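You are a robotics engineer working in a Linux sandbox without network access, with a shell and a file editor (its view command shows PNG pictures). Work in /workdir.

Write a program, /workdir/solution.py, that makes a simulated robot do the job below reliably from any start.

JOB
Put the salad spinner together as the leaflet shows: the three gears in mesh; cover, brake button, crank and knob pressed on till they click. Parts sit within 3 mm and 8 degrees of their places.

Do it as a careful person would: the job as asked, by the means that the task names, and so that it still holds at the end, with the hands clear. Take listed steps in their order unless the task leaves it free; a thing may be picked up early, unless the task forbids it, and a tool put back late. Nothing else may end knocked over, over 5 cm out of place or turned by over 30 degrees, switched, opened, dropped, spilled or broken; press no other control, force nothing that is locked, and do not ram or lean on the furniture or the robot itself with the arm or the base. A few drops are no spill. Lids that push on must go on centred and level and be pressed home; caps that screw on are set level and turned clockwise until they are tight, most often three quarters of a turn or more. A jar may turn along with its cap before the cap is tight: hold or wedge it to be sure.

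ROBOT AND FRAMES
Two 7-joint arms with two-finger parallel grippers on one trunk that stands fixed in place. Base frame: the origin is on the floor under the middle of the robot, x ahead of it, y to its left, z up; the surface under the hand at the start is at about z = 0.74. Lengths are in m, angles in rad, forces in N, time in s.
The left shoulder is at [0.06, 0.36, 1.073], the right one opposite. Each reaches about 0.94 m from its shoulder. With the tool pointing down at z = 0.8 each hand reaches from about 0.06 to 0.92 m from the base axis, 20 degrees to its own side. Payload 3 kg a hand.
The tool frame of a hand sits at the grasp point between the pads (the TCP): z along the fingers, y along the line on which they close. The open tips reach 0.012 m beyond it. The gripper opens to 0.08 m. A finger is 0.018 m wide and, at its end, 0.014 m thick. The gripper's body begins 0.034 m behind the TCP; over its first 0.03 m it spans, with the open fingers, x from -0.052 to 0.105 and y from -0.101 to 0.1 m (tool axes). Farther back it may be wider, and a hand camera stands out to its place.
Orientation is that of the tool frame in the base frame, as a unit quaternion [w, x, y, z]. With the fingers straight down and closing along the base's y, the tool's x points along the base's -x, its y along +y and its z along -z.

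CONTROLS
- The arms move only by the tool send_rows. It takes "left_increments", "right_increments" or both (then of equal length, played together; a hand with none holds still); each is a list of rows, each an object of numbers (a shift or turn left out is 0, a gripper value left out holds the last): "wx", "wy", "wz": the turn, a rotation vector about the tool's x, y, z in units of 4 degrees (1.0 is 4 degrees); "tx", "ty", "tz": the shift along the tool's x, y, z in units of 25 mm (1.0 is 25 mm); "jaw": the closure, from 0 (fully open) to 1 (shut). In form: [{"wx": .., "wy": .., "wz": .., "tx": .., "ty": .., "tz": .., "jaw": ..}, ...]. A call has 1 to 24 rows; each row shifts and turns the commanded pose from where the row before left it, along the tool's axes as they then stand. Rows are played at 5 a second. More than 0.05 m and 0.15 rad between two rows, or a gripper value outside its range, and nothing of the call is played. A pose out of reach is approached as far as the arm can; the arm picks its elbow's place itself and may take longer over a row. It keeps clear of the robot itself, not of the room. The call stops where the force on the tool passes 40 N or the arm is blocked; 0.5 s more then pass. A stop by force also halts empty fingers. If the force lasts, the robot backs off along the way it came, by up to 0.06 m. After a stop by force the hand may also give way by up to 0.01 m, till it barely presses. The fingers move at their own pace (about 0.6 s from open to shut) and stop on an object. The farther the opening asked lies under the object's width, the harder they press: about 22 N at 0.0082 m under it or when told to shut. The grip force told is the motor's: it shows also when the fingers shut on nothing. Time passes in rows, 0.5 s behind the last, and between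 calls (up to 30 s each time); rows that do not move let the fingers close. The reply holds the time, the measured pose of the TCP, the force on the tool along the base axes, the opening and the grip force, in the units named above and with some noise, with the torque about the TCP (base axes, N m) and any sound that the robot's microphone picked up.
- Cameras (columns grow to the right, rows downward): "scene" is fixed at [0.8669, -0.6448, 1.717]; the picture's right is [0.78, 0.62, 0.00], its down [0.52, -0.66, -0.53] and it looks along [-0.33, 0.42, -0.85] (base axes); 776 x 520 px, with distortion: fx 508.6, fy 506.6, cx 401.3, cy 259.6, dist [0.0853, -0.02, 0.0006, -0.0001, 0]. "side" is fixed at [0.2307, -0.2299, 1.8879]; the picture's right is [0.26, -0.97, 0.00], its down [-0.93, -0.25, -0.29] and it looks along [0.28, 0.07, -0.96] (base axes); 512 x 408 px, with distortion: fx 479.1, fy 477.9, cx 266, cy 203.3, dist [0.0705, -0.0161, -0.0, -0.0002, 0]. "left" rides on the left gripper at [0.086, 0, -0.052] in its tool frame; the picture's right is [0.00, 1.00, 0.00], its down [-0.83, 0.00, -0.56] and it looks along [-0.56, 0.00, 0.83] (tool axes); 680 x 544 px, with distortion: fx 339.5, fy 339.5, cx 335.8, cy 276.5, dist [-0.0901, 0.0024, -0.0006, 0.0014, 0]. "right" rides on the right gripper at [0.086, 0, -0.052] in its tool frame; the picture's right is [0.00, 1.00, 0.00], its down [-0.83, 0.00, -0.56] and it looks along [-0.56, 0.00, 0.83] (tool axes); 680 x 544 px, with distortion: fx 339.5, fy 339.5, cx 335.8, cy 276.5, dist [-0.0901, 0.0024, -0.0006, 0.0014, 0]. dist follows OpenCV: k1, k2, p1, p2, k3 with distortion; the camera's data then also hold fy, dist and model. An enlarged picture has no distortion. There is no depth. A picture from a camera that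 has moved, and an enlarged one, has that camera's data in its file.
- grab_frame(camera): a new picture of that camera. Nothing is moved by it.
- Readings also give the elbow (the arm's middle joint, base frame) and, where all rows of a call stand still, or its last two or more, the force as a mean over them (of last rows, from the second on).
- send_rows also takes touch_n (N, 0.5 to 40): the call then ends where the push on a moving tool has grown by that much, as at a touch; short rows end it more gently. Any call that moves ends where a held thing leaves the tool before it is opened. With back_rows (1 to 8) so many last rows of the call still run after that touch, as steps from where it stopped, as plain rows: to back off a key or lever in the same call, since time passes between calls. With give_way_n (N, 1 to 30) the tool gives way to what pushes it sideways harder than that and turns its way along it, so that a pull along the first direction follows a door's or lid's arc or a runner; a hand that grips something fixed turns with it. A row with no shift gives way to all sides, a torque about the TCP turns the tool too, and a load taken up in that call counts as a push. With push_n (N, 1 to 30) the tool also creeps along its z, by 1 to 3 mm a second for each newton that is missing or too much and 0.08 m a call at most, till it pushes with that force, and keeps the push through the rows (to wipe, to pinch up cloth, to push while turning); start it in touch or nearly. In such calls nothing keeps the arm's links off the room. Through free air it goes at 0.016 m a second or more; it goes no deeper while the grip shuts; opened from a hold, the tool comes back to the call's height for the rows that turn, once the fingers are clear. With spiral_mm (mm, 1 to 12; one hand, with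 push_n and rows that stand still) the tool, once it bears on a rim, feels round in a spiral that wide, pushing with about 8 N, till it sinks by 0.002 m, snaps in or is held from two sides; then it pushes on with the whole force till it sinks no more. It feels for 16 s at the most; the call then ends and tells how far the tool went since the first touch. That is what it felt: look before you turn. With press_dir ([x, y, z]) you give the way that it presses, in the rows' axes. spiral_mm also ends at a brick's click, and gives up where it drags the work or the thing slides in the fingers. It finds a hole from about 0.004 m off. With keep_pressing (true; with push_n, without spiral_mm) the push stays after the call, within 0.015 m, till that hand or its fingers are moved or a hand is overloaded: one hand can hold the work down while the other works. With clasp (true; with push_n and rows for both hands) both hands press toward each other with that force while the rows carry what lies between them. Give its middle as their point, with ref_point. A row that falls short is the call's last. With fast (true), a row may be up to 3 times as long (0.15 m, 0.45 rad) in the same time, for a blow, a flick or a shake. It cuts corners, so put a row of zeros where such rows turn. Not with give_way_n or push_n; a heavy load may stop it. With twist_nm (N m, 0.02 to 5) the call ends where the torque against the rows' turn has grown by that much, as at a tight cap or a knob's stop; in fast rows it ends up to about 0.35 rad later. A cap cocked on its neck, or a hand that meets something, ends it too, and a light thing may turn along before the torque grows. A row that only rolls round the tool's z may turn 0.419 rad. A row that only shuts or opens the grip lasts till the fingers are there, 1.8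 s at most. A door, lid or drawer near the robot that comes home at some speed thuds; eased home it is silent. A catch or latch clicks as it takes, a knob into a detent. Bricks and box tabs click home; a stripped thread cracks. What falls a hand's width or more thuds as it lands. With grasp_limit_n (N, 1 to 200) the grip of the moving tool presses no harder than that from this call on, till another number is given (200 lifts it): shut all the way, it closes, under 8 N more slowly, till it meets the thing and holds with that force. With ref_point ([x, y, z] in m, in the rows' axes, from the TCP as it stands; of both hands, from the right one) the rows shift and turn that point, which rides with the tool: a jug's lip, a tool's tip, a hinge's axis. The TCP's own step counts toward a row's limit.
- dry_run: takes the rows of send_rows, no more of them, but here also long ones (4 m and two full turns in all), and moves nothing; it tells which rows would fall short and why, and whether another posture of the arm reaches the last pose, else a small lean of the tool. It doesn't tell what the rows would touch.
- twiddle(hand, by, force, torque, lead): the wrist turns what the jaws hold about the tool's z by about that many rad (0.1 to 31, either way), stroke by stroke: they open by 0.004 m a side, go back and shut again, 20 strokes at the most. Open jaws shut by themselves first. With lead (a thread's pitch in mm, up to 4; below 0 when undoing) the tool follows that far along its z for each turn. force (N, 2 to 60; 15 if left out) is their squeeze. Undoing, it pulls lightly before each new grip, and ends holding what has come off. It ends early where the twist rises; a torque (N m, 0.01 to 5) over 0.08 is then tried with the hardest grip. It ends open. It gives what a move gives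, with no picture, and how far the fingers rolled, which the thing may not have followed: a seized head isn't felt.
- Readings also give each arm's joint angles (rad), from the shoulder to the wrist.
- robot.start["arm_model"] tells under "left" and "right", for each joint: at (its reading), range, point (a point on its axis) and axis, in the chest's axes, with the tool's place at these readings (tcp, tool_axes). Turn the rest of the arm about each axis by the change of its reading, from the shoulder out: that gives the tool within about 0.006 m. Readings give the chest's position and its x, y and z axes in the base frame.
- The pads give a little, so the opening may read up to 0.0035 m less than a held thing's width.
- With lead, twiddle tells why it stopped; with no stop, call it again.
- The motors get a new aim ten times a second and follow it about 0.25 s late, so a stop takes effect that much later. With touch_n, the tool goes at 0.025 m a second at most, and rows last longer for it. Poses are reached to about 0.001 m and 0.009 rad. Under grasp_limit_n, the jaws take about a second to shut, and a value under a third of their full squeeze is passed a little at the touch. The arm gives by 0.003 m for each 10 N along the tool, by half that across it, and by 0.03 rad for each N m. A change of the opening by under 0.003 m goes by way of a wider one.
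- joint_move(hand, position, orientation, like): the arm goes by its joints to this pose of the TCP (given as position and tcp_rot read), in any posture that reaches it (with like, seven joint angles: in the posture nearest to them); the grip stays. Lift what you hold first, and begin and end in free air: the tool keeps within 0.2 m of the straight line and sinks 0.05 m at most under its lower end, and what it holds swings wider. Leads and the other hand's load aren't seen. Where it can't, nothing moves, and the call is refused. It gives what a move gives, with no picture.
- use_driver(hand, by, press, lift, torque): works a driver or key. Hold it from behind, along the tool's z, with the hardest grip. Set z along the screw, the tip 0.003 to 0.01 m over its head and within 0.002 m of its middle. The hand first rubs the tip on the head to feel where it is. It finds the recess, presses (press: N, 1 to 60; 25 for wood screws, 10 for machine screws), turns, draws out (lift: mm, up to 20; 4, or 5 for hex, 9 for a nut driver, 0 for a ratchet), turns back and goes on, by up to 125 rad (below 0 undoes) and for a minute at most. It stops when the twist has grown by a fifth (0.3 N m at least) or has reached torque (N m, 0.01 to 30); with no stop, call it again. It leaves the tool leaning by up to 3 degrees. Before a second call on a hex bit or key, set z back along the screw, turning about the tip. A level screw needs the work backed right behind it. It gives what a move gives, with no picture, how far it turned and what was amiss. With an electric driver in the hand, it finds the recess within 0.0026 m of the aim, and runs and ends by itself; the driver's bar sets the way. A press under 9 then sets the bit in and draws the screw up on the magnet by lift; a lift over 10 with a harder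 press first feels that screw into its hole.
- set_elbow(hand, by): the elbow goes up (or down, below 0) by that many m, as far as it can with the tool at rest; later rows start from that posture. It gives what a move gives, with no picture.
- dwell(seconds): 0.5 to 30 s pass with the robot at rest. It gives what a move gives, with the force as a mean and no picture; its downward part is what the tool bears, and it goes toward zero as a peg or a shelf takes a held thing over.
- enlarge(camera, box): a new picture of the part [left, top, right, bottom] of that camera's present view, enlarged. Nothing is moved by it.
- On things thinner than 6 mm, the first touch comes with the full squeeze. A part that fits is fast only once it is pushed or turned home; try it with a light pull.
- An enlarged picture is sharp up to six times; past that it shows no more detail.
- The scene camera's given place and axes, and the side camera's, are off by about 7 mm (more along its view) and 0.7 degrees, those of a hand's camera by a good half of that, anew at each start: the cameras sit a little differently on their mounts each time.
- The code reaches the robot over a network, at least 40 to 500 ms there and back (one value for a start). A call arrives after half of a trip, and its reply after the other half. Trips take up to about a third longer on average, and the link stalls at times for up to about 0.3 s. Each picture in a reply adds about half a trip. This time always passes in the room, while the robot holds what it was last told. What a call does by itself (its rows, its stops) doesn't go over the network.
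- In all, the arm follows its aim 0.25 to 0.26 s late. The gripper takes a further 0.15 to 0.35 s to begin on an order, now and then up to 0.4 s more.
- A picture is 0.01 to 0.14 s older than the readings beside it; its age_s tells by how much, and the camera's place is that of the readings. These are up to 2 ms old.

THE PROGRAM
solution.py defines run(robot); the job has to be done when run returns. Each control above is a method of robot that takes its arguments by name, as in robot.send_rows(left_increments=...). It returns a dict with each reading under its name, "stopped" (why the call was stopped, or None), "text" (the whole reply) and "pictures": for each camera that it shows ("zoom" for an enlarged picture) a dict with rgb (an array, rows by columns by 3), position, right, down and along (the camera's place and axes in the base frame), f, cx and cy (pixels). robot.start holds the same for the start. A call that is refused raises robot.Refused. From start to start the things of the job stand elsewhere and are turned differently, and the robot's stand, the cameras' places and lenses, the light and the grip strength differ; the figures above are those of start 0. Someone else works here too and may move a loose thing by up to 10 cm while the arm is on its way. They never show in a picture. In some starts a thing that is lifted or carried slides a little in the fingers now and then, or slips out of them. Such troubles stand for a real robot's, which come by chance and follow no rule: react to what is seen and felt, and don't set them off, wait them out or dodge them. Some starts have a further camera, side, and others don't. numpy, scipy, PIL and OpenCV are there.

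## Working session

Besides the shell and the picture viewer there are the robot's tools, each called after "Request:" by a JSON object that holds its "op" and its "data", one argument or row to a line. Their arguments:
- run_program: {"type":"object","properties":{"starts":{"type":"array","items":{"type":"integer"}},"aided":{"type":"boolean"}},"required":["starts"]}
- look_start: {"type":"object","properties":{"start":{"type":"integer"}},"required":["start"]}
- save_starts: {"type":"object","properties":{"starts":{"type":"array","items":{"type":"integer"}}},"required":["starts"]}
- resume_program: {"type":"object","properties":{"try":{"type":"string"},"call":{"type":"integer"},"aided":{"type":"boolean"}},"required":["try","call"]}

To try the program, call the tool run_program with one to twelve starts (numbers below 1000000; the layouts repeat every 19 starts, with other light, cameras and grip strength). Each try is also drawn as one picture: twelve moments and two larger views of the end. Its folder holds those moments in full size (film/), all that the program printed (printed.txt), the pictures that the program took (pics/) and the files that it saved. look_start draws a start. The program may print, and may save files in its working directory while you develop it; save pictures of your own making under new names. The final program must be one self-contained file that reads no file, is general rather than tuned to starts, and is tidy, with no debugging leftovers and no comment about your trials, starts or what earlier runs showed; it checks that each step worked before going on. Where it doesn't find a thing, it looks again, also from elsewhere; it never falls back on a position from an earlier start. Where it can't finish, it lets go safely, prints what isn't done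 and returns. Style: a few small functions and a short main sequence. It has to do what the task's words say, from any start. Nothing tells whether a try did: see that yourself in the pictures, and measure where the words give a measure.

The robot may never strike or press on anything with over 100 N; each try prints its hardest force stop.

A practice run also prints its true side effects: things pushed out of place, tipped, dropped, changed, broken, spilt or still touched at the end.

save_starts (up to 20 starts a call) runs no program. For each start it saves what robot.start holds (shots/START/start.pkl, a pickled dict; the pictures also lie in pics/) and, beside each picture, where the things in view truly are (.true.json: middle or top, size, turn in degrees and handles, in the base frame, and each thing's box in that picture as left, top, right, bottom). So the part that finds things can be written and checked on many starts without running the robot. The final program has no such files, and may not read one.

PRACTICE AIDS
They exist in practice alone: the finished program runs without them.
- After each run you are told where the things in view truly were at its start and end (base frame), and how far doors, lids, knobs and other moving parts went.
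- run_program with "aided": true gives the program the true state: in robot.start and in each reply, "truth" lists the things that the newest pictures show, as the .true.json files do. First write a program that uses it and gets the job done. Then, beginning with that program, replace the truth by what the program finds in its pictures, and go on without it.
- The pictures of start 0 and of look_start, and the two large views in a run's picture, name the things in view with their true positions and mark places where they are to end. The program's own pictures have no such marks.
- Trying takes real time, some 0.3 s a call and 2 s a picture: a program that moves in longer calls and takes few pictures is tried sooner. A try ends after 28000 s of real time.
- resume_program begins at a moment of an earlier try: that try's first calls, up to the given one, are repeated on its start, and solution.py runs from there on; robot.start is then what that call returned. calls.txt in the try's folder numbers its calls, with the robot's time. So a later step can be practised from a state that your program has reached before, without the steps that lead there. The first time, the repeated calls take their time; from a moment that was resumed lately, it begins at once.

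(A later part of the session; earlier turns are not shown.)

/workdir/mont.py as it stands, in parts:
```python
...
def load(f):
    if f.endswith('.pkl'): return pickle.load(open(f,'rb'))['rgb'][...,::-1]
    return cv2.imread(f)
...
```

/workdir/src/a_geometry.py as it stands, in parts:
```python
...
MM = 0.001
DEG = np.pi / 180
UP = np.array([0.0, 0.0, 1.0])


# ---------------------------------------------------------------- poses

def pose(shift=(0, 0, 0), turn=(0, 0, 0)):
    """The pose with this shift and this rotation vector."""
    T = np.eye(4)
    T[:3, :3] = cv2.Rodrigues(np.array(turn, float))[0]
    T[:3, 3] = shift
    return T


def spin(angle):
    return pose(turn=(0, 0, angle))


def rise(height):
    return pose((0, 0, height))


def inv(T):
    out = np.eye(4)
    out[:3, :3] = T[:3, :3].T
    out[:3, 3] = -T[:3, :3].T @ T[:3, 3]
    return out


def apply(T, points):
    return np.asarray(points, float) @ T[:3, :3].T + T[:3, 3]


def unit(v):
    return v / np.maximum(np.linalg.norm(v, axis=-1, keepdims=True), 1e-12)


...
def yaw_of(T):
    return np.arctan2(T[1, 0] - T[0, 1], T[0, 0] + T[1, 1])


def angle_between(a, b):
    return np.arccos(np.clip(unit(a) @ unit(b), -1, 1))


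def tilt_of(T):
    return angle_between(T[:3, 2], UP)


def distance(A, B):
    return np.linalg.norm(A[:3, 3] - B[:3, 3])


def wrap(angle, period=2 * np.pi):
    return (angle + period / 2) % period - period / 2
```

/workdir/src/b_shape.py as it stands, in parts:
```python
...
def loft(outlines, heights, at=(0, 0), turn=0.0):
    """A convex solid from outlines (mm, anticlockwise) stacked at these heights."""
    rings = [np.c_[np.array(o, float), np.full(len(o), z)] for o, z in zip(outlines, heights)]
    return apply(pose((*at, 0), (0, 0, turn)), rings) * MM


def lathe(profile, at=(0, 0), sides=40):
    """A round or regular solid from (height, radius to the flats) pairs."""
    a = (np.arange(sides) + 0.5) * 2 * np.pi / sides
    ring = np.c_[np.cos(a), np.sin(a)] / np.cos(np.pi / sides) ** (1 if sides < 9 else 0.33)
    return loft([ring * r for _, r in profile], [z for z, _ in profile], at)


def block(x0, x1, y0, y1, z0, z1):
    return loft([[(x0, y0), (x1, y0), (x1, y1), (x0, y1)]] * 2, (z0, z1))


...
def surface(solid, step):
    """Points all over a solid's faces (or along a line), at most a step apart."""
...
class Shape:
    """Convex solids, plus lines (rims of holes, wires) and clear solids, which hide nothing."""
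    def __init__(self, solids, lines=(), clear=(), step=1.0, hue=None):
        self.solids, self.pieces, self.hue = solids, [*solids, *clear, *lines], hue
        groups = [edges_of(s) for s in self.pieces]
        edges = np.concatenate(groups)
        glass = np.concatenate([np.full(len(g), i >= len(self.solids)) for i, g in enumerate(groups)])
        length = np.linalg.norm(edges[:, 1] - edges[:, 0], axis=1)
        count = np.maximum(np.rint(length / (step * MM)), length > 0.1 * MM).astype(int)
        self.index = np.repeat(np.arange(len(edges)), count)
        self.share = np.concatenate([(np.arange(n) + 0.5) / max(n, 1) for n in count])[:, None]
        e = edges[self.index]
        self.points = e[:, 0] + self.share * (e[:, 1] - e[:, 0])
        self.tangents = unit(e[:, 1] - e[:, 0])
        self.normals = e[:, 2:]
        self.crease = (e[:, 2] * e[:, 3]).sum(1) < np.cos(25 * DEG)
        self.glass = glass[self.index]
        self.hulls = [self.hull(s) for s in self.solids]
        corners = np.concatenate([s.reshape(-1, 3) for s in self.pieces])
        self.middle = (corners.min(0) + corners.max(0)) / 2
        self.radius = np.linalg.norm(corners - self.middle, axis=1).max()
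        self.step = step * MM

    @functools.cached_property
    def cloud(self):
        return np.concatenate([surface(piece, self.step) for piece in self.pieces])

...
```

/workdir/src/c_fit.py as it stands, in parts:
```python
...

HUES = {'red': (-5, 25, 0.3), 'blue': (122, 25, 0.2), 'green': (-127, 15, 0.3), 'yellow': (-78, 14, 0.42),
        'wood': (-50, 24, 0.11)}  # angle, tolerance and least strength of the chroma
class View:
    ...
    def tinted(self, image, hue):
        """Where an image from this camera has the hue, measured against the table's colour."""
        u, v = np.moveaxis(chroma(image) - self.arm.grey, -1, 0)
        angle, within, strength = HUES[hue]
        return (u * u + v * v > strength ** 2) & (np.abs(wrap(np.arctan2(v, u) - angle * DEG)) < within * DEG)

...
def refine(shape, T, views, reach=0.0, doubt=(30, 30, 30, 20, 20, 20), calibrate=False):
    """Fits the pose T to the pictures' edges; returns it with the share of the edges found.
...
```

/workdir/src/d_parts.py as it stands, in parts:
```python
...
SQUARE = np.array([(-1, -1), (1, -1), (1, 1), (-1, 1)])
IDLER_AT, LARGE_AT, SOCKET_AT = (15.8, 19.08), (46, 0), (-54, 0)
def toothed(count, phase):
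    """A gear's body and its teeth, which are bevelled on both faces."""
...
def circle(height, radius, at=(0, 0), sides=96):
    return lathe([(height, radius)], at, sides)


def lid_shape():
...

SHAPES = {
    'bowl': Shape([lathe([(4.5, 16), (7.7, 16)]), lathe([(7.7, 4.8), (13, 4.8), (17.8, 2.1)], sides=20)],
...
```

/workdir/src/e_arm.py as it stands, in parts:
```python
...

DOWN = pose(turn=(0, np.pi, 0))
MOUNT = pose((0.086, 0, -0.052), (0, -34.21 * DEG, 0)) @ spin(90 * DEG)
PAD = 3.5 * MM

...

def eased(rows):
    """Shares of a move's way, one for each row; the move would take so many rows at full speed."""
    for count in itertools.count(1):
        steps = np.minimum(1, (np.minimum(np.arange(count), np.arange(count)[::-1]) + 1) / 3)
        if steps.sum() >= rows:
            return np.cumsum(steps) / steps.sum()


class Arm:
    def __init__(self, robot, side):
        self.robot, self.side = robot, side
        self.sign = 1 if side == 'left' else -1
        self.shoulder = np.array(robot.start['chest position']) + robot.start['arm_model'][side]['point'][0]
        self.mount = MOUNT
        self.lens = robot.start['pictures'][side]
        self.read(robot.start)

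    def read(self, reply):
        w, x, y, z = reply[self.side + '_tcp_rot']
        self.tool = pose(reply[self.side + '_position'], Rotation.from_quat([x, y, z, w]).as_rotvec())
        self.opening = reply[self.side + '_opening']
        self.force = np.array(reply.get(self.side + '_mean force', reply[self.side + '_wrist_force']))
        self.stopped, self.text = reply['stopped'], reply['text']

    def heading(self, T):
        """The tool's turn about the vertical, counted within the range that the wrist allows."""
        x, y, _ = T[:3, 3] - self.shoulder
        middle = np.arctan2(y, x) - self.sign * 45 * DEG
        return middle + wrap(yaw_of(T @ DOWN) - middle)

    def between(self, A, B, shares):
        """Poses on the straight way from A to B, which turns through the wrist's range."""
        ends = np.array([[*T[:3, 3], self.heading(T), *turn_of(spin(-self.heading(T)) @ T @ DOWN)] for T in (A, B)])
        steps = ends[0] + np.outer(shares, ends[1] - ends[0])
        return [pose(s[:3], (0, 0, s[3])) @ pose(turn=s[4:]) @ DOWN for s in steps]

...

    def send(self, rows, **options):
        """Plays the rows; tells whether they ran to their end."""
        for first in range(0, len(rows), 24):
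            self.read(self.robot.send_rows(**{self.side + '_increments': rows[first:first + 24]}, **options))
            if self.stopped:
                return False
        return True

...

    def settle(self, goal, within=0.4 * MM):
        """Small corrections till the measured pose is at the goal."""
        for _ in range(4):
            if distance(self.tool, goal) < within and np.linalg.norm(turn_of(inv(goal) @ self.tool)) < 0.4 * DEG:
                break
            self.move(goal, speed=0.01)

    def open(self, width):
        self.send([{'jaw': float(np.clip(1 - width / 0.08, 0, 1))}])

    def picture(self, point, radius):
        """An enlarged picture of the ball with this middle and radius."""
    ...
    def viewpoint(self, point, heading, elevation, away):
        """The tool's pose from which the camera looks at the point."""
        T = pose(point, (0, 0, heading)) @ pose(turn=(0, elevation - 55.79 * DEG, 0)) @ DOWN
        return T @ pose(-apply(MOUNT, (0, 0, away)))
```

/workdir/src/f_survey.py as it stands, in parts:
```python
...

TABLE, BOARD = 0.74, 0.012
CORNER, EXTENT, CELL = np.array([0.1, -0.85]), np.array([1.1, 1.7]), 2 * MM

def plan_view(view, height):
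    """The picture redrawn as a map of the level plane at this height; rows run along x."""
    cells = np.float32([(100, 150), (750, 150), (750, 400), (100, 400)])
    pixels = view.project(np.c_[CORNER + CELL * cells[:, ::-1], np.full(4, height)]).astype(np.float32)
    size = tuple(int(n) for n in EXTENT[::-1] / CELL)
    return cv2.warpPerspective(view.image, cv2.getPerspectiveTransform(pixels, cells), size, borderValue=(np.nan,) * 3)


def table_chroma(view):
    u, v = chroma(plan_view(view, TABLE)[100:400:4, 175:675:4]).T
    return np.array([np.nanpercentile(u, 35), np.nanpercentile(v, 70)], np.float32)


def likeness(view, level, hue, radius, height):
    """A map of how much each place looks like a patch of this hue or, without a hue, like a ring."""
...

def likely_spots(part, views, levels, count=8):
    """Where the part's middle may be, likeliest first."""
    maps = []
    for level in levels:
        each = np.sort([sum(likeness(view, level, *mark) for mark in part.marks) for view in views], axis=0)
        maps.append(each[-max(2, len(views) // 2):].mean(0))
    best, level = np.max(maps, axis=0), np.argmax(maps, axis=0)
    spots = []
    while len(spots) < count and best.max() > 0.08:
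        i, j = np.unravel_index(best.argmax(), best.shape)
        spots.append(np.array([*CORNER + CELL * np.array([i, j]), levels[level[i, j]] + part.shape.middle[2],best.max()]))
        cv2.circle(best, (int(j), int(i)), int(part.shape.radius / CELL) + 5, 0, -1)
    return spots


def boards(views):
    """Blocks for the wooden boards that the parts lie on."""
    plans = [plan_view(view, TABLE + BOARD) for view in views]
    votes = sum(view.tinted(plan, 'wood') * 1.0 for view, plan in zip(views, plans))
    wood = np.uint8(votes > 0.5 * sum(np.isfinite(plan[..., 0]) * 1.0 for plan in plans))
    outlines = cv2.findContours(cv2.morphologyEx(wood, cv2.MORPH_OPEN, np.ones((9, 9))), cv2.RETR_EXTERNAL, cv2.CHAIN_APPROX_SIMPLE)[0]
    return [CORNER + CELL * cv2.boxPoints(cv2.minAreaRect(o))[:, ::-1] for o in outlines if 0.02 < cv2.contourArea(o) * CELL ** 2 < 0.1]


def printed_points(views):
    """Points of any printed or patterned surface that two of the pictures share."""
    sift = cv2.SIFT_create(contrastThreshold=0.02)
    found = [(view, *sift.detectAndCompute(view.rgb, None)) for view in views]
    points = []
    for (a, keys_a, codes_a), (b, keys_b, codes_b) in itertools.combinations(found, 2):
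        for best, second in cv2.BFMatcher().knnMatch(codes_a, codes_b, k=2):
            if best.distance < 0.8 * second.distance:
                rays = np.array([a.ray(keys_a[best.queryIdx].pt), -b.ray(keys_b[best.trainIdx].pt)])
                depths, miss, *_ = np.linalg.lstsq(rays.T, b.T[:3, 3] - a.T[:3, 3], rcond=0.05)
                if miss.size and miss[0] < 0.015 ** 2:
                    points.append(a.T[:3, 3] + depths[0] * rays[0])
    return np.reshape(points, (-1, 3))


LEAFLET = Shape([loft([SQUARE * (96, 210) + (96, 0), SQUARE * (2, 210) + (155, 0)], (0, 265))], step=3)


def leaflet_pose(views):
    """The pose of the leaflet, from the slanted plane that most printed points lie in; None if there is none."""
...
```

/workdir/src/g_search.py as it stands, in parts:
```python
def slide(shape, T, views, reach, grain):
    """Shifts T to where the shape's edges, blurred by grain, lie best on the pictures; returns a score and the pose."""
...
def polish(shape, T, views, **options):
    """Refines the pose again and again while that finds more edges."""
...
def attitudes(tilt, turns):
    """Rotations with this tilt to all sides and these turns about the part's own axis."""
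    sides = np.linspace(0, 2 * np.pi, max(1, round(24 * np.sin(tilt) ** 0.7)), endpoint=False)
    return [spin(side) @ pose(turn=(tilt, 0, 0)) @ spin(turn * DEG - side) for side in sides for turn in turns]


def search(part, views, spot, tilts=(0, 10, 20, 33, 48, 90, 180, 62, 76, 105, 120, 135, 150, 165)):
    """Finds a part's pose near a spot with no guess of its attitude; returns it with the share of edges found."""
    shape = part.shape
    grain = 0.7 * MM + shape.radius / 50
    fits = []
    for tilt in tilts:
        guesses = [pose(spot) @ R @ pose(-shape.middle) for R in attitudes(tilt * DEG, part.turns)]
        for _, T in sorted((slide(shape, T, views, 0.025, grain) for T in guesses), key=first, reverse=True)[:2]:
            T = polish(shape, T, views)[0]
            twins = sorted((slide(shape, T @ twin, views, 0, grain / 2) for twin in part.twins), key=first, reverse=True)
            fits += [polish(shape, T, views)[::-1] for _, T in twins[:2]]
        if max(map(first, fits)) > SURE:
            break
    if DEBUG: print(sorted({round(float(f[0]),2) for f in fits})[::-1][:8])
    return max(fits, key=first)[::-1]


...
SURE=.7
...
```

```bash
cd /workdir && python3 - <<'E'
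p='src/b_shape.py'; s=open(p).read()
s=s.replace("        self.step = step * MM\n","")
s=s.replace("surface(piece, self.step) for piece","surface(piece, max(1.1 * MM, self.radius / 70)) for piece")
open(p,'w').write(s)

p='src/a_geometry.py'; s=open(p).read()
s=s.replace('''UP = np.array([0.0, 0.0, 1.0])
''','''UP = np.array([0.0, 0.0, 1.0])
TABLE, BOARD = 0.74, 0.012  # height of the table, thickness of the boards on it
first = itemgetter(0)


class Setback(Exception):
    """A step did not go as planned."""
''')
s=s.replace('''def rise(height):''','''def pitch(angle):
    return pose(turn=(0, angle, 0))


def rise(height):''')
open(p,'w').write(s)

p='src/d_parts.py'; s=open(p).read()
a=s.index("SHAPES = {")
s=s[:a]+'''def spins(degrees):
    return [spin(a * DEG) for a in degrees]


def grip(height, width, angles=None, x=0, roll=0):
    """A way to hold a part: the pads' middle, its width there, and the tool's turns (None: any) about its axis."""
    return pose((x * MM, 0, height * MM), (roll * DEG, 0, 0)), width * MM, angles


@dataclass(eq=False)
class Part:
    name: str
    shape: Shape
    marks: list  # its look from afar: patches (hue, radius, height) and rings (None, radius, height)
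    grips: list = ()
    base: 'Part' = None  # the part that it sits on,
    seat: tuple = (0, 0, 0)  # where on it,
    fits: range = range(0, 360, 30)  # and with which turns
    mate: tuple = None  # the part that sets its turn: (part, ratio of their turns, step at which that repeats)
    sink: float = 12  # how far it slides on
    clicks: bool = False
    turns: range = (0,)  # turns to try in a search
    twins: list = (np.eye(4),)  # poses in which it looks nearly the same
    most_tilt: float = 180  # beyond this it looks as it does upright


BOWL = Part(
    'bowl',
    Shape([lathe([(4.5, 16), (7.7, 16)]), lathe([(7.7, 4.8), (13, 4.8), (17.8, 2.1)], sides=20)],
          [circle(87.75, 84.95), circle(87.75, 81.9), circle(0.6, 53.5), circle(0.6, 60.3)], step=2.5),
    [(None, 84, 88), (None, 57, 1), (None, 16, 7)], most_tilt=10)
BASKET = Part(
    'basket',
    Shape([lathe([(9, 10.9), (57.5, 10.9)]), lathe([(57.5, 7.9), (64.2, 7.9), (67.8, 5.8)], sides=6)],
          [circle(64, 74.05), circle(64, 71.62), *(circle(2.75, r, sides=32) for r in (16.1, 26.9, 38.8, 51.8))], step=2.5),
    [(None, 73, 64), (None, 50, 5)], [grip(54, 21.8)], BOWL, (0, 0, 9), twins=spins(range(0, 60, 6)))
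DISC = Part(
    'disc',
    Shape([lathe([(7.9, 68.9), (10.75, 68.9)], sides=96), lathe([(10.75, 14.65), (13.4, 14.65)]),
           lathe([(13.4, 6.3), (34.3, 6.3), (35, 5.3)], sides=24),
           lathe([(35, 3.5), (42.5, 3.5), (45.7, 2.2)], sides=4)], step=1.5, hue='green'),
    [('green', 69, 10)], [grip(25, 12.6)], BASKET, (0, 0, 56.6), range(0, 360, 60), twins=spins(range(0, 90, 6)))
LID = Part(
    'lid', lid_shape(), [(None, 87, 9), (None, 10, 18)], [grip(19, 22, range(5, 360, 15))],
    DISC, (0, 0, 15.6), range(0, 360, 90), sink=31, twins=spins(range(0, 360, 4)))
SMALL = Part(
    'small gear', Shape(toothed(10, 14.37), [circle(z, 3.96, sides=4) for z in (0, 9)], step=0.8, hue='red'),
    [('red', 12, 7)], [grip(9.5, 25, np.arange(14.37, 360, 36))], LID, (0, 0, 20), (0, 180), (DISC, 1, 90),
    turns=range(0, 36, 9), twins=spins(range(0, 180, 36)), most_tilt=90)
IDLER = Part(
    'idler gear', Shape(toothed(12, 5.37), [circle(z, 3.8, sides=24) for z in (0, 9)], step=0.8, hue='blue'),
    [('blue', 14, 7)], [grip(9.5, 29.5, np.arange(20.37, 360, 30))], LID, (*IDLER_AT, 20), mate=(SMALL, -10 / 12, 30),
    turns=range(0, 30, 10), most_tilt=90)
LARGE = Part(
    'large gear',
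    Shape([*toothed(20, 8.13), lathe([(9, 6.43), (28.7, 6.43), (29.1, 5.7)], sides=24),
           lathe([(29.1, 3.93), (37.7, 3.93), (40.1, 2.4)], sides=4)], hue='yellow'),
    [('yellow', 23, 10)], [grip(20, 12.9), grip(4.5, 47.2)], LID, (*LARGE_AT, 20), range(0, 360, 90), (IDLER, -12 / 20, 18),
    turns=range(0, 18, 6), twins=spins(range(0, 90, 18)))
COVER = Part(
    'cover',
    Shape([lathe([(27.05, 12.05), (37, 12.05), (38.1, 11.2)], (-12.1, 0))], [circle(27.05, 7.3, (18, 0), 24)],
          [block(-52.45, 52.45, -41.42, 41.42, 0, 27.05)], step=2, hue='green'),
    [('green', 12, 35)], [grip(36.5, 24, x=-12.1)], LID, (28, 0, 9.4), (0,), sink=27, clicks=True,
    turns=range(0, 360, 15), twins=spins((0, 180)))
BUTTON = Part(
    'brake button',
    Shape([lathe([(0, 4.05), (1.5, 4.8), (8.36, 4.8)], sides=24), lathe([(8.36, 10.85), (20, 10.85), (22.1, 8.8)])],
          step=0.8, hue='red'),
    [('red', 12, 16)], [grip(17.5, 21.7)], LID, (*SOCKET_AT, 9.5), sink=9, clicks=True)
CRANK = Part(
    'crank',
    Shape([lathe([(0, 11), (12.8, 11)]), block(0, 36, -7.5, 7.5, 0, 7.4), lathe([(0, 9), (8.26, 9)], (36, 0), 32),
           lathe([(8.26, 3.9), (23.8, 3.9), (25.85, 2.1)], (36, 0), 20)],
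          [circle(z, 4.34, sides=4) for z in (0, 12.8)], hue='green'),
    [('green', 18, 8)], [grip(9.5, 22, (0, 180)), grip(6.4, 12.8, (0, 180), roll=90)], LARGE, (0, 0, 29.1),
    range(0, 360, 90), clicks=True, turns=range(0, 360, 15))
KNOB = Part(
    'knob',
    Shape([lathe([(0, 10), (3.7, 12), (24.9, 12), (27.7, 9.4)])], [circle(0, 4.2, sides=24), circle(19.3, 12, sides=40)], step=0.8),
    [(None, 13, 18)], [grip(16, 24)], CRANK, (36, 0, 8.26), sink=18, clicks=True,
    twins=(np.eye(4), pose((0, 0, 27.7 * MM), (np.pi, 0, 0))))

STEPS = BASKET, DISC, LID, SMALL, IDLER, LARGE, COVER, BUTTON, CRANK, KNOB
LEAFLET = Shape([loft([SQUARE * (96, 210) + (96, 0), SQUARE * (2, 210) + (155, 0)], (0, 265))], step=3)


'''
open(p,'w').write(s)

p='src/g_search.py'; s=open(p).read()
a=s.index('def search')
s=s[:a]+'''def search(part, views, spot):
    """Finds a part's pose near a spot with no guess of its attitude; returns it with the share of edges found."""
    shape = part.shape
    grain = 0.7 * MM + shape.radius / 50
    fits = []
    for tilt in (t for t in (0, 10, 20, 33, 48, 90, 180, 62, 76, 105, 120, 135, 150, 165) if t <= part.most_tilt):
        guesses = [pose(spot) @ R @ pose(-shape.middle) for R in attitudes(tilt * DEG, part.turns)]
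        for _, T in sorted((slide(shape, T, views, 0.025, grain) for T in guesses), key=first, reverse=True)[:2]:
            T = polish(shape, T, views)[0]
            twins = sorted((slide(shape, T @ twin, views, 0, grain / 2) for twin in part.twins), key=first, reverse=True)
            fits += [polish(shape, T, views) for _, T in twins[:2]]
        if max(found for _, found in fits) > SURE:
            break
    return max(fits, key=itemgetter(1))


'''
open(p,'w').write(s)
p='src/c_fit.py'; s=open(p).read()
s=s.replace("HUES = {","SURE, SEEN = 0.46, 0.33  # shares of a model's edges that a good fit and a passable fit find\nHUES = {")
open(p,'w').write(s)

p='src/f_survey.py'; s=open(p).read()
s=s.replace("TABLE, BOARD = 0.74, 0.012\n","")
s=s.replace("LEAFLET = Shape([loft([SQUARE * (96, 210) + (96, 0), SQUARE * (2, 210) + (155, 0)], (0, 265))], step=3)\n\n\n","")
a=s.index('def likely_spots'); b=s.index('def boards')
s=s[:a]+'''def likely_spots(part, views, levels, count=5):
    """Where the part's middle may be, likeliest first. levels: heights that it may lie at, each with a map of weights."""
    maps = []
    for level, weight in levels:
        each = np.sort([sum(likeness(view, level, *mark) for mark in part.marks) for view in views], axis=0)
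        maps.append(each[-3:].mean(0) * weight)
    best, level = np.max(maps, axis=0), np.argmax(maps, axis=0)
    spots = []
    while len(spots) < count and best.max() > 0.08:
        i, j = np.unravel_index(best.argmax(), best.shape)
        spots.append(np.array([*CORNER + CELL * np.array([i, j]), levels[level[i, j]][0] + part.shape.middle[2]]))
        cv2.circle(best, (int(j), int(i)), int(part.shape.radius / CELL) + 5, 0, -1)
    return spots


'''+s[b:]
a=s.index('def boards'); b=s.index('def printed_points')
s=s[:a]+'''def board_outlines(views):
    """The corners of the wooden boards on the table."""
    plans = [plan_view(view, TABLE + BOARD) for view in views]
    votes = sum(view.tinted(plan, 'wood') - 0.5 * np.isfinite(plan[..., 0]) for view, plan in zip(views, plans))
    wood = cv2.morphologyEx(np.uint8(votes > 0), cv2.MORPH_OPEN, np.ones((9, 9)))
    boxes = [cv2.minAreaRect(o) for o in cv2.findContours(wood, cv2.RETR_EXTERNAL, cv2.CHAIN_APPROX_SIMPLE)[0]]
    return [CORNER + CELL * cv2.boxPoints(b)[:, ::-1] for b in boxes if 0.2 < min(b[1]) * CELL and max(b[1]) * CELL < 0.4]


'''+s[b:]
open(p,'w').write(s)

p='src/e_arm.py'; s=open(p).read()
s=s.replace('''def eased(rows):''','''@functools.lru_cache
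def hand_cloud(opening, spare=0.0):
    """Points on the hand, in the tool frame; it is drawn wider by spare (mm) at the fingers and thrice that behind them."""
    g = opening / 2 / MM
    fingers = [(-9, 9, g, g + 14, -7, 12), (-10.5, 10.5, g, g + 26, -34, -7)]
    body = [(-23, 23, 0, 101, -125, -34), (-52, 0, 0, 25, -92, -55), (0, 112, 0, 20, -95, -54), (-60, 60, 0, 60, -280, -115)]
    half = np.concatenate([surface(block(x0 - w, x1 + w, y0, y1 + w, z0, z1 + up), step * MM)
                           for boxes, w, up, step in ((fingers, spare, 0, 2.5), (body, 3 * spare, 2 * spare, 7))
                           for x0, x1, y0, y1, z0, z1 in boxes])
    return np.concatenate([half, half * (1, -1, 1)])


def eased(rows):''')
s=s.replace('''        self.mount = MOUNT
''','''        self.mount, self.grey, self.sounds = MOUNT, None, []
''')
s=s.replace('''        self.stopped, self.text = reply['stopped'], reply['text']
''','''        self.sounds.append(str(reply.get('heard')))
''')
s=s.replace('''    def between(self''','''    def strain(self, T):
        """A cost that is near 0 for an easy pose and infinite for one out of reach."""
        z = T[:3, 2]
        flange = T[:3, 3] - 0.207 * z - self.shoulder
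        stretch = np.linalg.norm(flange - 0.088 * unit(flange - z * (flange @ z)))
        twist = abs(self.heading(T) - self.easy_heading(T))
        if not 0.235 < stretch < 0.705 or twist > 150 * DEG:
            return np.inf
        return max(0, (stretch - 0.62) / 0.06, (0.32 - stretch) / 0.06) ** 2 + (twist / (110 * DEG)) ** 4

    def between(self''')
s=s.replace('''    def heading(self, T):
        """The tool's turn about the vertical, counted within the range that the wrist allows."""
        x, y, _ = T[:3, 3] - self.shoulder
        middle = np.arctan2(y, x) - self.sign * 45 * DEG
        return middle + wrap(yaw_of(T @ DOWN) - middle)
''','''    def easy_heading(self, T):
        x, y, _ = T[:3, 3] - self.shoulder
        return np.arctan2(y, x) - self.sign * 45 * DEG

    def heading(self, T):
        """The tool's turn about the vertical, counted within the range that the wrist allows."""
        return self.easy_heading(T) + wrap(yaw_of(T @ DOWN) - self.easy_heading(T))
''')
a=s.index('    def send(self'); b=s.index('    def settle')
s=s[:a]+'''    def reaches(self, *goals):
        poses = [T for A, B in zip([self.tool, *goals], goals) for T in self.between(A, B, np.arange(1, 7) / 6)]
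        return 'fall short' not in self.robot.dry_run(**{self.side + '_increments': self.rows(poses)})['text']

    def send(self, rows, **options):
        """Plays the rows; tells whether they ran to their end."""
        for start in range(0, len(rows), 24):
            reply = self.robot.send_rows(**{self.side + '_increments': rows[start:start + 24]}, **options)
            self.read(reply)
            if 'left the tool' in str(reply['stopped']):
                raise Setback('it slipped out of the fingers')
            if reply['stopped']:
                return False
        return True

    def shares(self, A, B, speed):
        turn = abs(self.heading(B) - self.heading(A)) + angle_between(A[:3, 2], B[:3, 2])
        return eased(5 * max(distance(A, B) / speed, turn / min(0.7, 8 * speed)))

    def move(self, goal, speed=0.2, **options):
        return self.send(self.rows(self.between(self.tool, goal, self.shares(self.tool, goal, speed))), **options)

'''+s[b:]
s=s.replace("pose(turn=(0, elevation - 55.79 * DEG, 0))","pitch(elevation - 55.79 * DEG)").replace("DOWN = pose(turn=(0, np.pi, 0))","DOWN = pitch(np.pi)")
s=s.replace("PAD = 3.5 * MM","PAD = 3.5 * MM  # the pads' middle lies so far beyond the TCP")
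open(p,'w').write(s)
E
cat > src/h_bench.py <<'E'
# ---------------------------------------------------------------- what is known of the table, and moving over it

class Relief:
    """The height of the highest thing over each square millimetre of the table."""

    def __init__(self, boards, clouds):
        self.fine = np.full(np.rint(EXTENT / MM).astype(int), TABLE, np.float32)
        for corners in boards:
            cv2.fillConvexPoly(self.fine, np.int32((corners - CORNER)[:, ::-1] / MM), TABLE + BOARD)
        for cloud in clouds:
            np.maximum.at(self.fine, self.cells(cloud), cloud[:, 2].astype(np.float32))
        self.fine = cv2.morphologyEx(self.fine, cv2.MORPH_CLOSE, np.ones((5, 5)))
        self.wide = cv2.dilate(self.fine, np.ones((21, 21)))

    def cells(self, points):
        return tuple(np.clip(np.rint((points[:, :2] - CORNER) / MM).astype(int), 0, np.array(self.fine.shape) - 1).T)

    def room(self, T, cloud, wide=False):
        """How far the cloud, at the pose T, could sink before it met something; wide: with 1 cm to spare all round."""
        points = apply(T, cloud)
        return (points[:, 2] - (self.wide if wide else self.fine)[self.cells(points)]).min()


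class Bench:
    def __init__(self, robot):
        self.arms = [Arm(robot, side) for side in ('left', 'right')]
        self.views, self.boards, self.leaflet = [], [], None
        self.poses = {}  # of the parts whose places are known
        self.hints = {}  # where parts were last
        self.stack = [BOWL]
        self.clicked = set()

    def relief(self, without=None):
        clouds = [apply(T, part.shape.cloud) for part, T in self.poses.items() if part is not without]
        return Relief(self.boards, clouds + ([] if self.leaflet is None else [apply(self.leaflet, LEAFLET.cloud)]))

    def note(self, part, T):
        self.poses[part], self.hints[part] = T, apply(T, part.shape.middle)

    def park(self, arm):
        goal = pose((0.35, 0.5 * arm.sign, TABLE + 0.31)) @ DOWN
        if distance(arm.tool, goal) > 0.02:
            self.travel(arm, goal)

    def arm_for(self, *points):
        """The arm that reaches all these points best; the other one is moved out of its way."""
        def stretch(arm):
            return [np.linalg.norm((point - arm.shoulder)[:2]) for point in points]
        arm, other = sorted(self.arms, key=lambda arm: (stretch(arm)[0] > 0.82, max(stretch(arm))))
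        self.park(other)
        return arm

    def travel(self, arm, goal, load=None):
        """Goes up, across and gently down to the goal. A load (points in the tool frame) is carried low."""
        relief, start = self.relief(), arm.tool
        cloud = hand_cloud(round(arm.opening, 2), 1.0)
        if load is None:
            relief.wide = np.maximum(relief.wide, TABLE + 0.08)
        else:
            cloud = np.concatenate([cloud, load[::5]])
        shares = np.r_[0, arm.shares(start, goal, 0.2)]
        steps = np.arange(0, len(shares) - 0.9, 0.25)
        way = arm.between(start, goal, np.interp(steps, range(len(shares)), shares))
        least = np.array([T[2, 3] - relief.room(T, cloud, wide=True) + 0.014 for T in way])
        heights = [(least - 0.025 * np.maximum(0, np.abs(steps - row) - 1)).max() for row in range(len(shares))]
        way = [rise(max(0, z - T[2, 3])) @ T for z, T in zip(heights, way[::4])]
        free = arm.send(arm.rows([*arm.between(start, way[0], arm.shares(start, way[0], 0.1)), *way[1:]]))
        if free and distance(way[-1], goal) > 3 * MM:
            arm.settle(way[-1], 2 * MM)
            free = arm.move(goal, 0.04, touch_n=5)
        if not free or distance(arm.tool, goal) > 0.02:
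            raise Setback('the way was blocked')

    def look(self, arm, point, radius, target=None, shots=((65, 1), (48, 1))):
        """Enlarged pictures of the ball at this point from different sides, one for each (elevation, distance factor)."""
        relief, views = self.relief(without=target), []
        if arm.opening < 0.075:
            arm.open(0.08)

        def cost(option):
            price, T = option
            eye = (T @ MOUNT)[:3, 3]
            if arm.strain(T) == np.inf or relief.room(T, hand_cloud(0.08, 1.0), wide=True) < 0.02:
                return np.inf
            hidden = relief.room(np.eye(4), point + np.outer(np.linspace(0.6 * radius, 0.2, 80), unit(eye - point)), wide=True) < 0
            alike = sum(max(0, 1 - angle_between(eye - point, view.T[:3, 3] - point) / (45 * DEG)) for view in views)
            return price + arm.strain(T) + 3 * hidden + 6 * alike + len(arm.shares(arm.tool, T, 0.2)) / 20

        for elevation, factor in shots:
            options = [(abs(steeper) / 10 + 3 * (farther - 1),
                        arm.viewpoint(point, heading * DEG, (elevation + steeper) * DEG, max(0.21, 2.3 * radius) * factor * farther))
                       for heading in range(-180, 180, 20) for steeper in (-12, 0, 15) for farther in (1, 1.3, 1.7)]
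            usable = (T for _, T in sorted(options, key=cost)[:10] if cost((0, T)) < np.inf and arm.reaches(T))
            goal = next(usable, None)
            if goal is None:
                raise Setback('no place to look from')
            self.travel(arm, goal)
            views.append(arm.picture(point, radius))
        return views


E
cat > src/i_find.py <<'E'
# ---------------------------------------------------------------- finding the parts

def survey(bench, heading=0):
    """Wide pictures of the whole table from both hands."""
    bench.views = []
    for arm in bench.arms:
        for x, y, elevation in ((0.38, 0.2, 72), (0.66, 0.3, 65), (0.44, 0.5, 76)):
            turn = -heading * arm.sign * DEG
            goal = arm.viewpoint((x + heading / 600, y * arm.sign, TABLE + 0.43), turn, elevation * DEG, 0)
            bench.travel(arm, goal)
            bench.views.append(arm.picture(apply(goal @ MOUNT, (0, 0, 0.4)), 1))
        if arm.grey is None:
            arm.grey = np.median([table_chroma(view) for view in bench.views[-3:]], axis=0)
        bench.park(arm)


def chart(bench):
    bench.boards, bench.leaflet = board_outlines(bench.views), leaflet_pose(bench.views)


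def surveyed_spots(bench, part):
    """Where the survey shows something like the part: rather on free ground, or else on the spinner."""
    free = cv2.dilate(bench.relief(without=part).fine[::2, ::2], np.ones((7, 7))) < TABLE + BOARD + 2 * MM
    levels = [(level, np.where(free, 1, 0.35)) for level in (TABLE, TABLE + BOARD)]
    if len(bench.stack) > 1:
        on_top = bench.poses[LID][2, 3] + 0.012 if LID in bench.stack[:-1] else TABLE + 0.08
        i, j = (bench.hints[BOWL][:2] - CORNER) / CELL
        levels.append((on_top, cv2.circle(np.zeros(free.shape), (int(j), int(i)), int(0.15 / CELL), 0.9, -1)))
    return likely_spots(part, bench.views, levels)


def places_to_look(bench, part):
    yield from [bench.hints[part]] if part in bench.hints else surveyed_spots(bench, part)
    for heading in (0, 50):
        survey(bench, heading)
        yield from surveyed_spots(bench, part)


def find(bench, part):
    """Looks for the part from close by, where it was last and then wherever the surveys suggest; notes its pose."""
    for spot in places_to_look(bench, part):
        try:
            views = bench.look(bench.arm_for(spot, bench.hints.get(BOWL, spot)), spot, part.shape.radius + 0.018, part)
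        except Setback:
            continue
        T, found = search(part, views, spot)
        taken = any(np.linalg.norm(apply(T, part.shape.middle) - bench.hints[other]) < 8 * MM
                    for other in bench.poses if other is not part and other.shape.radius < 0.04)
        if found > SEEN and not taken:
            bench.note(part, T)
            return T
    raise LookupError(f'the {part.name} is nowhere to be seen')


def calibrate(bench, arm):
    """Finds how the camera sits on the hand, from pictures of a large flat part taken with different tilts of the tool."""
    bench.park(next(other for other in bench.arms if other is not arm))
    targets = [(part, spot) for part in (DISC, LID) for spot in surveyed_spots(bench, part)[:1]]
    for part, spot in sorted(targets, key=lambda target: np.linalg.norm(target[1] - arm.shoulder)):
        views = bench.look(arm, spot, part.shape.radius + 0.02, part, ((70, 1.6), (88, 1), (35, 1.1), (80, 1.1), (38, 1.1)))
        T, _ = search(part, views[:1], spot)
        for reach in (0.02, 0.005, 0, 0):
            T, found = refine(part.shape, T, views, reach, calibrate=True)
        if found > SURE:
            bench.note(part, T)
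            return
        arm.mount = MOUNT
    raise LookupError('the disc and the lid are not seen clearly')


def fit_among(bench, part, T, views, **options):
    """Refines the part's pose in pictures where the other known parts may hide some of it."""
    own = [view.covers for view in views]
    for view in views:
        view.covers = view.covers + [(other.shape, P) for other, P in bench.poses.items() if other is not part]
    fit = polish(part.shape, T, views, **options)
    for view, covers in zip(views, own):
        view.covers = covers
    return fit


def carrier(bench):
    """The part that shows best where the spinner stands."""
    return LID if LID in bench.stack else bench.stack[-1]


def move_stack(bench, motion):
    for part in bench.stack:
        bench.note(part, motion @ bench.poses[part])


def follow(bench, views, parts=()):
    """Brings the spinner's pose up to date, and the turns of these parts of it; tells whether it was seen."""
    top = carrier(bench)
    T, found = fit_among(bench, top, bench.poses[top], views, reach=8 * MM, doubt=(8, 8, 1, 1, 1, 10))
    if found < SEEN:
        return False
    move_stack(bench, T @ inv(bench.poses[top]))
    for part in parts:
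        if part in bench.stack and part is not top:
            T, found = fit_among(bench, part, bench.poses[part], views, doubt=(0.5, 0.5, 0.5, 2, 2, 15))
            if found > SEEN:
                bench.note(part, T)
    return True


def seat_of(bench, part, turn):
    """The part's place on the spinner, with this one of its possible turns (degrees)."""
    base = bench.poses[part.base]
    if part.mate:
        mate, ratio, period = part.mate
        turn += wrap(ratio * yaw_of(inv(base) @ bench.poses[mate]) / DEG, period)
    return pose(apply(base, np.array(part.seat) * MM), (0, 0, yaw_of(base) + turn * DEG))


def misfit(bench, part, T):
    """How far the pose T is from the part's place: sideways, in height, and in tilt."""
    shift = T[:3, 3] - seat_of(bench, part, 0)[:3, 3]
    return np.linalg.norm(shift[:2]), shift[2], tilt_of(T)


def inspect(bench, part):
    """Looks at the spinner; tells whether the part sits in its place."""
    point = apply(seat_of(bench, part, 0), part.shape.middle)
    near = part in bench.poses and np.linalg.norm(bench.hints[part] - point) < 0.04
    large = part.shape.radius > 0.07
    views = bench.look(bench.arm_for(point, bench.hints[part]), point, 0.105 if large else 0.07, part)
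    if not (near and large) and not follow(bench, views, (part.base,)):
        before = bench.poses[carrier(bench)]
        motion = find(bench, carrier(bench)) @ inv(before)
        bench.note(carrier(bench), before)
        move_stack(bench, motion)
    if not near:
        return False
    T, found = fit_among(bench, part, bench.poses.pop(part), views, reach=5 * MM, doubt=(5, 5, 5, 8, 8, 10))
    if found < SEEN:
        return False
    bench.note(part, T)
    aside, above, tilt = misfit(bench, part, T)
    return aside < (5 if large else 2.5) * MM and abs(above) < 2.5 * MM and tilt < 5 * DEG


E
cat > src/j_plan.py <<'E'
# ---------------------------------------------------------------- choosing how to hold a part and where to put it

@dataclass
class Hold:
    tool: np.ndarray  # the tool's pose in the part's frame
    width: float


def squeeze(relief, T, opening):
    """A cost for how close the hand comes to things at this pose; infinite if it would meet one."""
    if relief.room(T, hand_cloud(opening)) < -0.5 * MM:
        return np.inf
    return sum(relief.room(T, hand_cloud(opening, spare)) < -0.5 * MM for spare in (1.5, 3))


def holds(arm, part, T, relief):
    """The ways in which this arm can take hold of the part at the pose T, each with a cost."""
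    level = np.arctan2(T[2, 1], T[2, 0]) / DEG
    for rank, (middle, width, angles) in enumerate(part.grips):
        for angle in level + np.arange(0, 360, 15) if angles is None else angles:
            for lean in range(-180, 180, 15):
                for back in (0, 1.5, 3, 4.5, 6):
                    tool = middle @ spin(angle * DEG) @ pitch(lean * DEG) @ rise(PAD + back * MM) @ DOWN
                    tilt = tilt_of(T @ tool @ DOWN)
                    if tilt > 56 * DEG or arm.strain(T @ tool) == np.inf:
                        break
                    cost = squeeze(relief, T @ tool, width + 8 * MM)
                    if cost < np.inf:
                        yield cost + arm.strain(T @ tool) + tilt / (40 * DEG) + back / 2 + 3 * rank, Hold(tool, width)
                        break


def seats(bench, part):
    """Offers, for a hold, the part's possible places on the spinner: (cost, pose, turn)."""
    options = [(seat_of(bench, part, turn), turn) for turn in part.fits]
    if part in (LID, CRANK):
        facing = -90 * DEG if part is LID else yaw_of(bench.poses[LID])
        options = [min(options, key=lambda option: abs(wrap(yaw_of(option[0]) - facing)))]

    def offer(hold):
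        lean = tilt_of(hold.tool @ DOWN)
        return [(lean / (8 * DEG), T, turn) for T, turn in options if lean < 31 * DEG]
    return offer


def free_spots(bench, part, relief, count=3):
    """Level, empty places among the parts, near this one and within easy reach of both arms if that can be."""
    step = 4 * MM
    heights = cv2.dilate(relief.fine, np.ones((5, 5)))[::4, ::4]
    size = 2 * int((np.linalg.norm(part.shape.cloud[:, :2], axis=1).max() + 0.018) / step) + 1
    uneven = cv2.morphologyEx(heights, cv2.MORPH_GRADIENT, cv2.getStructuringElement(cv2.MORPH_ELLIPSE, (size, size)))
    places = CORNER + step * np.moveaxis(np.indices(heights.shape), 0, -1)
    known = np.concatenate([*bench.boards, [hint[:2] for hint in bench.hints.values()]])
    table = cv2.fillConvexPoly(np.zeros(heights.shape), cv2.convexHull(np.int32((known - CORNER)[:, ::-1] / step)), 1)
    cost = np.linalg.norm(places - bench.hints[part][:2], axis=2)
    for arm in bench.arms:
        cost += 3 * np.maximum(0, np.linalg.norm(places - arm.shoulder[:2], axis=2) - 0.7)
    cost[(uneven > MM) | (heights > TABLE + BOARD + MM) | (table == 0) | (places[..., 0] < 0.36)] = np.inf
    while count and cost.min() < np.inf:
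        at = np.unravel_index(cost.argmin(), cost.shape)
        yield np.array([*places[at], heights[at]])
        cost[np.linalg.norm(places - places[at], axis=2) < 0.08] = np.inf
        count -= 1


def rests(bench, part, relief):
    """Offers, for a hold, ways to set the part down as upright as may be: (cost, pose, None)."""
    spots = list(free_spots(bench, part, relief))

    def offer(hold):
        for lean in range(-45, 46, 15):
            T = pitch(lean * DEG) @ DOWN @ inv(hold.tool)
            points = apply(T, part.shape.cloud[::7])
            T = pose(-np.r_[points[:, :2].mean(0), points[:, 2].min()]) @ T
            for (rank, spot), heading in itertools.product(enumerate(spots), range(0, 360, 30)):
                yield tilt_of(T) / (5 * DEG) + abs(lean) / 40 + rank, pose(spot, (0, 0, heading * DEG)) @ T, None
    return offer


def choose(arm, start, held, offer, relief):
    """The cheapest hold and goal that the arm can do, as (hold, goal, turn); None if there is none."""
    options = [(cost + price, hold, T, turn) for cost, hold in held for price, T, turn in offer(hold)]
    checked = []
    for cost, hold, T, turn in sorted(options, key=first):
        if len(checked) >= 12 and cost > checked[11][0]:
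            break
        cost += arm.strain(T @ hold.tool)
        if cost < np.inf:
            cost += squeeze(relief, T @ hold.tool, hold.width + 3 * MM) + abs(arm.heading(T @ hold.tool) - arm.heading(start @ hold.tool)) / 3
        if cost < np.inf:
            checked = sorted([*checked, (cost, hold, T, turn)], key=first)
    for _, hold, T, turn in checked[:12]:
        if arm.reaches(*(rise(up) @ P @ hold.tool for P, up in ((start, 0), (start, 0.06), (T, 0.06), (T, 0)))):
            return hold, T, turn
    return None


E
cat > src/k_hands.py <<'E'
# ---------------------------------------------------------------- handling

def pick(bench, arm, part, hold):
    """Takes hold of the part, after a last look that it is still there; returns its pose in the tool frame."""
    T = bench.poses[part]
    goal = T @ hold.tool
    bench.travel(arm, rise(0.035) @ goal)
    view = arm.picture(bench.hints[part], part.shape.radius + 0.006)
    seen, found = fit_among(bench, part, bench.poses.pop(part), [view], reach=6 * MM, doubt=(3, 3, 1, 2, 2, 5))
    if found < SEEN or distance(seen, T) > 2.5 * MM:
        raise Setback('it is no longer where it was seen')
    arm.open(hold.width + 8 * MM)
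    arm.move(rise(0.02) @ goal, 0.03, touch_n=4)
    arm.settle(rise(0.02) @ goal)
    if not arm.move(rise(0.002) @ goal, 0.015, touch_n=3) and arm.tool[2, 3] > goal[2, 3] + 4 * MM:
        raise Setback('a finger met something')
    arm.move(goal, 0.005, touch_n=2)
    arm.open(0)
    if abs(arm.opening + MM - hold.width) > 2.5 * MM:
        raise Setback('the fingers did not close on it')
    held = inv(arm.tool) @ T
    return pose((0, -(held @ hold.tool)[1, 3], 0)) @ held


def in_hand(arm, part, held):
    """The part's pose in the tool frame as the camera sees it now; it may have slid."""
    view = arm.picture(apply(arm.tool @ held, part.shape.middle), part.shape.radius + 0.006)
    T, found = polish(part.shape, view.tool @ held, [view], reach=6 * MM, doubt=(2, 2, 2, 5, 5, 5))
    return inv(view.tool) @ T if found > SEEN else held


def wiggle(arm, reach, angle):
    """Rows that move the tool once round a small circle and turn it to and fro about the vertical."""
    point = arm.tool[:3, 3]
    return arm.rows([pose(point + reach * np.array([np.sin(a), np.sin(2 * a), 0]), (0, 0, angle * np.sin(a + a))) @ pose(-point) @ arm.tool
                     for a in np.linspace(0, 2 * np.pi, 17)[1:]])


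def press(arm, part, goal):
    """Lowers the part till it touches, then presses it home, harder and with a wiggle if need be; tells whether it is."""
    arm.sounds.clear()
    arm.move(rise(-2 * MM) @ goal, 0.006, touch_n=3)
    for force, restless in ((4, False), (7, False), (6, True), (12, False)) if part.clicks else ((2, False), (3, True), (6, True)):
        rows = wiggle(arm, 0.8 * MM, 4 * DEG) if restless else [{}] * 8
        arm.send(rows, push_n=force, press_dir=[float(x) for x in -arm.tool[2, :3]])
        home = arm.tool[2, 3] < goal[2, 3] + 2.5 * MM
        if home and (not part.clicks or any('snap' in sound for sound in arm.sounds)):
            return True
    return False


def let_go(bench, arm, part, held):
    bench.note(part, arm.tool @ held)
    if arm.force[2] > 3:
        arm.move(rise(0.3 * MM * arm.force[2]) @ arm.tool, 0.01)
    arm.open(arm.opening + 4.5 * MM)
    arm.move(rise(0.035) @ arm.tool, 0.04)


def insert(bench, arm, part, held, turn):
    """Carries the part over its place, aims by camera and presses it home."""
    hover = rise((part.sink + 12) * MM)
    bench.travel(arm, hover @ seat_of(bench, part, turn) @ inv(held), apply(held, part.shape.cloud))
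    for attempt in range(4):
        held = in_hand(arm, part, held)
        if LID in bench.stack:
            view = arm.picture(seat_of(bench, part, turn)[:3, 3], 0.065)
            view.covers.append((part.shape, view.tool @ held))
            if not follow(bench, [view], (part.base, part.mate and part.mate[0])):
                raise Setback('the spinner is no longer where it was seen')
        hidden_turn = 30 * attempt if part is DISC else 0  # the disc's hexagon socket does not show from above
        goal = seat_of(bench, part, turn + hidden_turn) @ inv(held)
        above = rise((part.sink + 3) * MM) @ goal
        arm.move(above, 0.02, touch_n=4)
        arm.settle(above)
        if press(arm, part, goal):
            bench.clicked.add(part)
            return let_go(bench, arm, part, held)
        arm.move(hover @ goal, 0.02)
    raise Setback('it would not go on')


def set_down(bench, arm, part, held, rest):
    goal = rest @ inv(held)
    bench.travel(arm, rise(0.012) @ goal, apply(held, part.shape.cloud))
    arm.move(rise(-0.006) @ goal, 0.006, touch_n=2)
    let_go(bench, arm, part, held)
    del bench.poses[part]


def free_hand(bench, arm, part, held):
    """After a setback: sets the part down if it is still held, and lifts the hand clear."""
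    if held is not None and arm.opening > 4 * MM:
        hold, relief = Hold(inv(held), arm.opening), bench.relief()
        try:
            plan = choose(arm, arm.tool @ held, [(0, hold)], rests(bench, part, relief), relief)
            if plan:
                return set_down(bench, arm, part, held, plan[1])
            arm.move(rise(TABLE - arm.tool[2, 3]) @ arm.tool, 0.015, touch_n=3)
        except Setback:
            pass
    if held is not None:
        bench.hints.pop(part)
        bench.views = []
    arm.open(arm.opening + 0.01)
    arm.move(rise(0.05) @ arm.tool, 0.04)


def transfer(bench, part):
    """Takes the part to its place or, if no hold allows that, to a free spot from where one does."""
    T = bench.poses[part] if part in bench.poses else find(bench, part)
    arm = bench.arm_for(T[:3, 3], bench.hints[BOWL])
    options, relief = list(holds(arm, part, T, bench.relief())), bench.relief(without=part)
    plan = choose(arm, T, options, seats(bench, part), relief) or choose(arm, T, options, rests(bench, part, relief), relief)
    if plan is None:
        del bench.poses[part]
        raise Setback('there is no way to take hold of it')
    hold, goal, turn = plan
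    held = None
    try:
        held = pick(bench, arm, part, hold)
        if turn is None:
            set_down(bench, arm, part, held, goal)
        else:
            insert(bench, arm, part, held, turn)
    except Setback:
        free_hand(bench, arm, part, held)
        raise


def fit(bench, part):
    """Puts the part in its place and sees that it sits there; tries again after setbacks."""
    for _ in range(7):
        try:
            transfer(bench, part)
        except Setback as setback:
            print(f'{part.name}: {setback}')
        if inspect(bench, part):
            bench.stack.append(part)
            return
    raise LookupError(f'the {part.name} would not go into its place')


def run(robot):
    bench = Bench(robot)
    try:
        survey(bench)
        chart(bench)
        for arm in bench.arms:
            calibrate(bench, arm)
        chart(bench)
        for part in (BOWL, DISC, LID, BASKET, LARGE, IDLER, SMALL, BUTTON, COVER, CRANK, KNOB):
            if part not in bench.poses:
                find(bench, part)
        for part in STEPS:
            fit(bench, part)
        print('The salad spinner is put together.')
    except (Setback, LookupError, robot.Refused) as trouble:
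        print(f'Stopped: {trouble}. Not fitted:', ', '.join(part.name for part in STEPS if part not in bench.stack))
    for arm in bench.arms:
        bench.park(arm)
E
sed -i "s/    yield from \[bench.hints\[part\]\] if part in bench.hints else surveyed_spots(bench, part)/    if part in bench.hints:\n        yield bench.hints[part]\n    elif bench.views:\n        yield from surveyed_spots(bench, part)/" src/i_find.py; grep -n "hints\[part\]" src/*.py
```

```text
src/h_bench.py:38:        self.poses[part], self.hints[part] = T, apply(T, part.shape.middle)
src/i_find.py:34:        yield bench.hints[part]
src/i_find.py:128:    near = part in bench.poses and np.linalg.norm(bench.hints[part] - point) < 0.04
src/i_find.py:130:    views = bench.look(bench.arm_for(point, bench.hints[part]), point, 0.105 if large else 0.07, part)
src/j_plan.py:55:    cost = np.linalg.norm(places - bench.hints[part][:2], axis=2)
src/k_hands.py:8:    view = arm.picture(bench.hints[part], part.shape.radius + 0.006)
```

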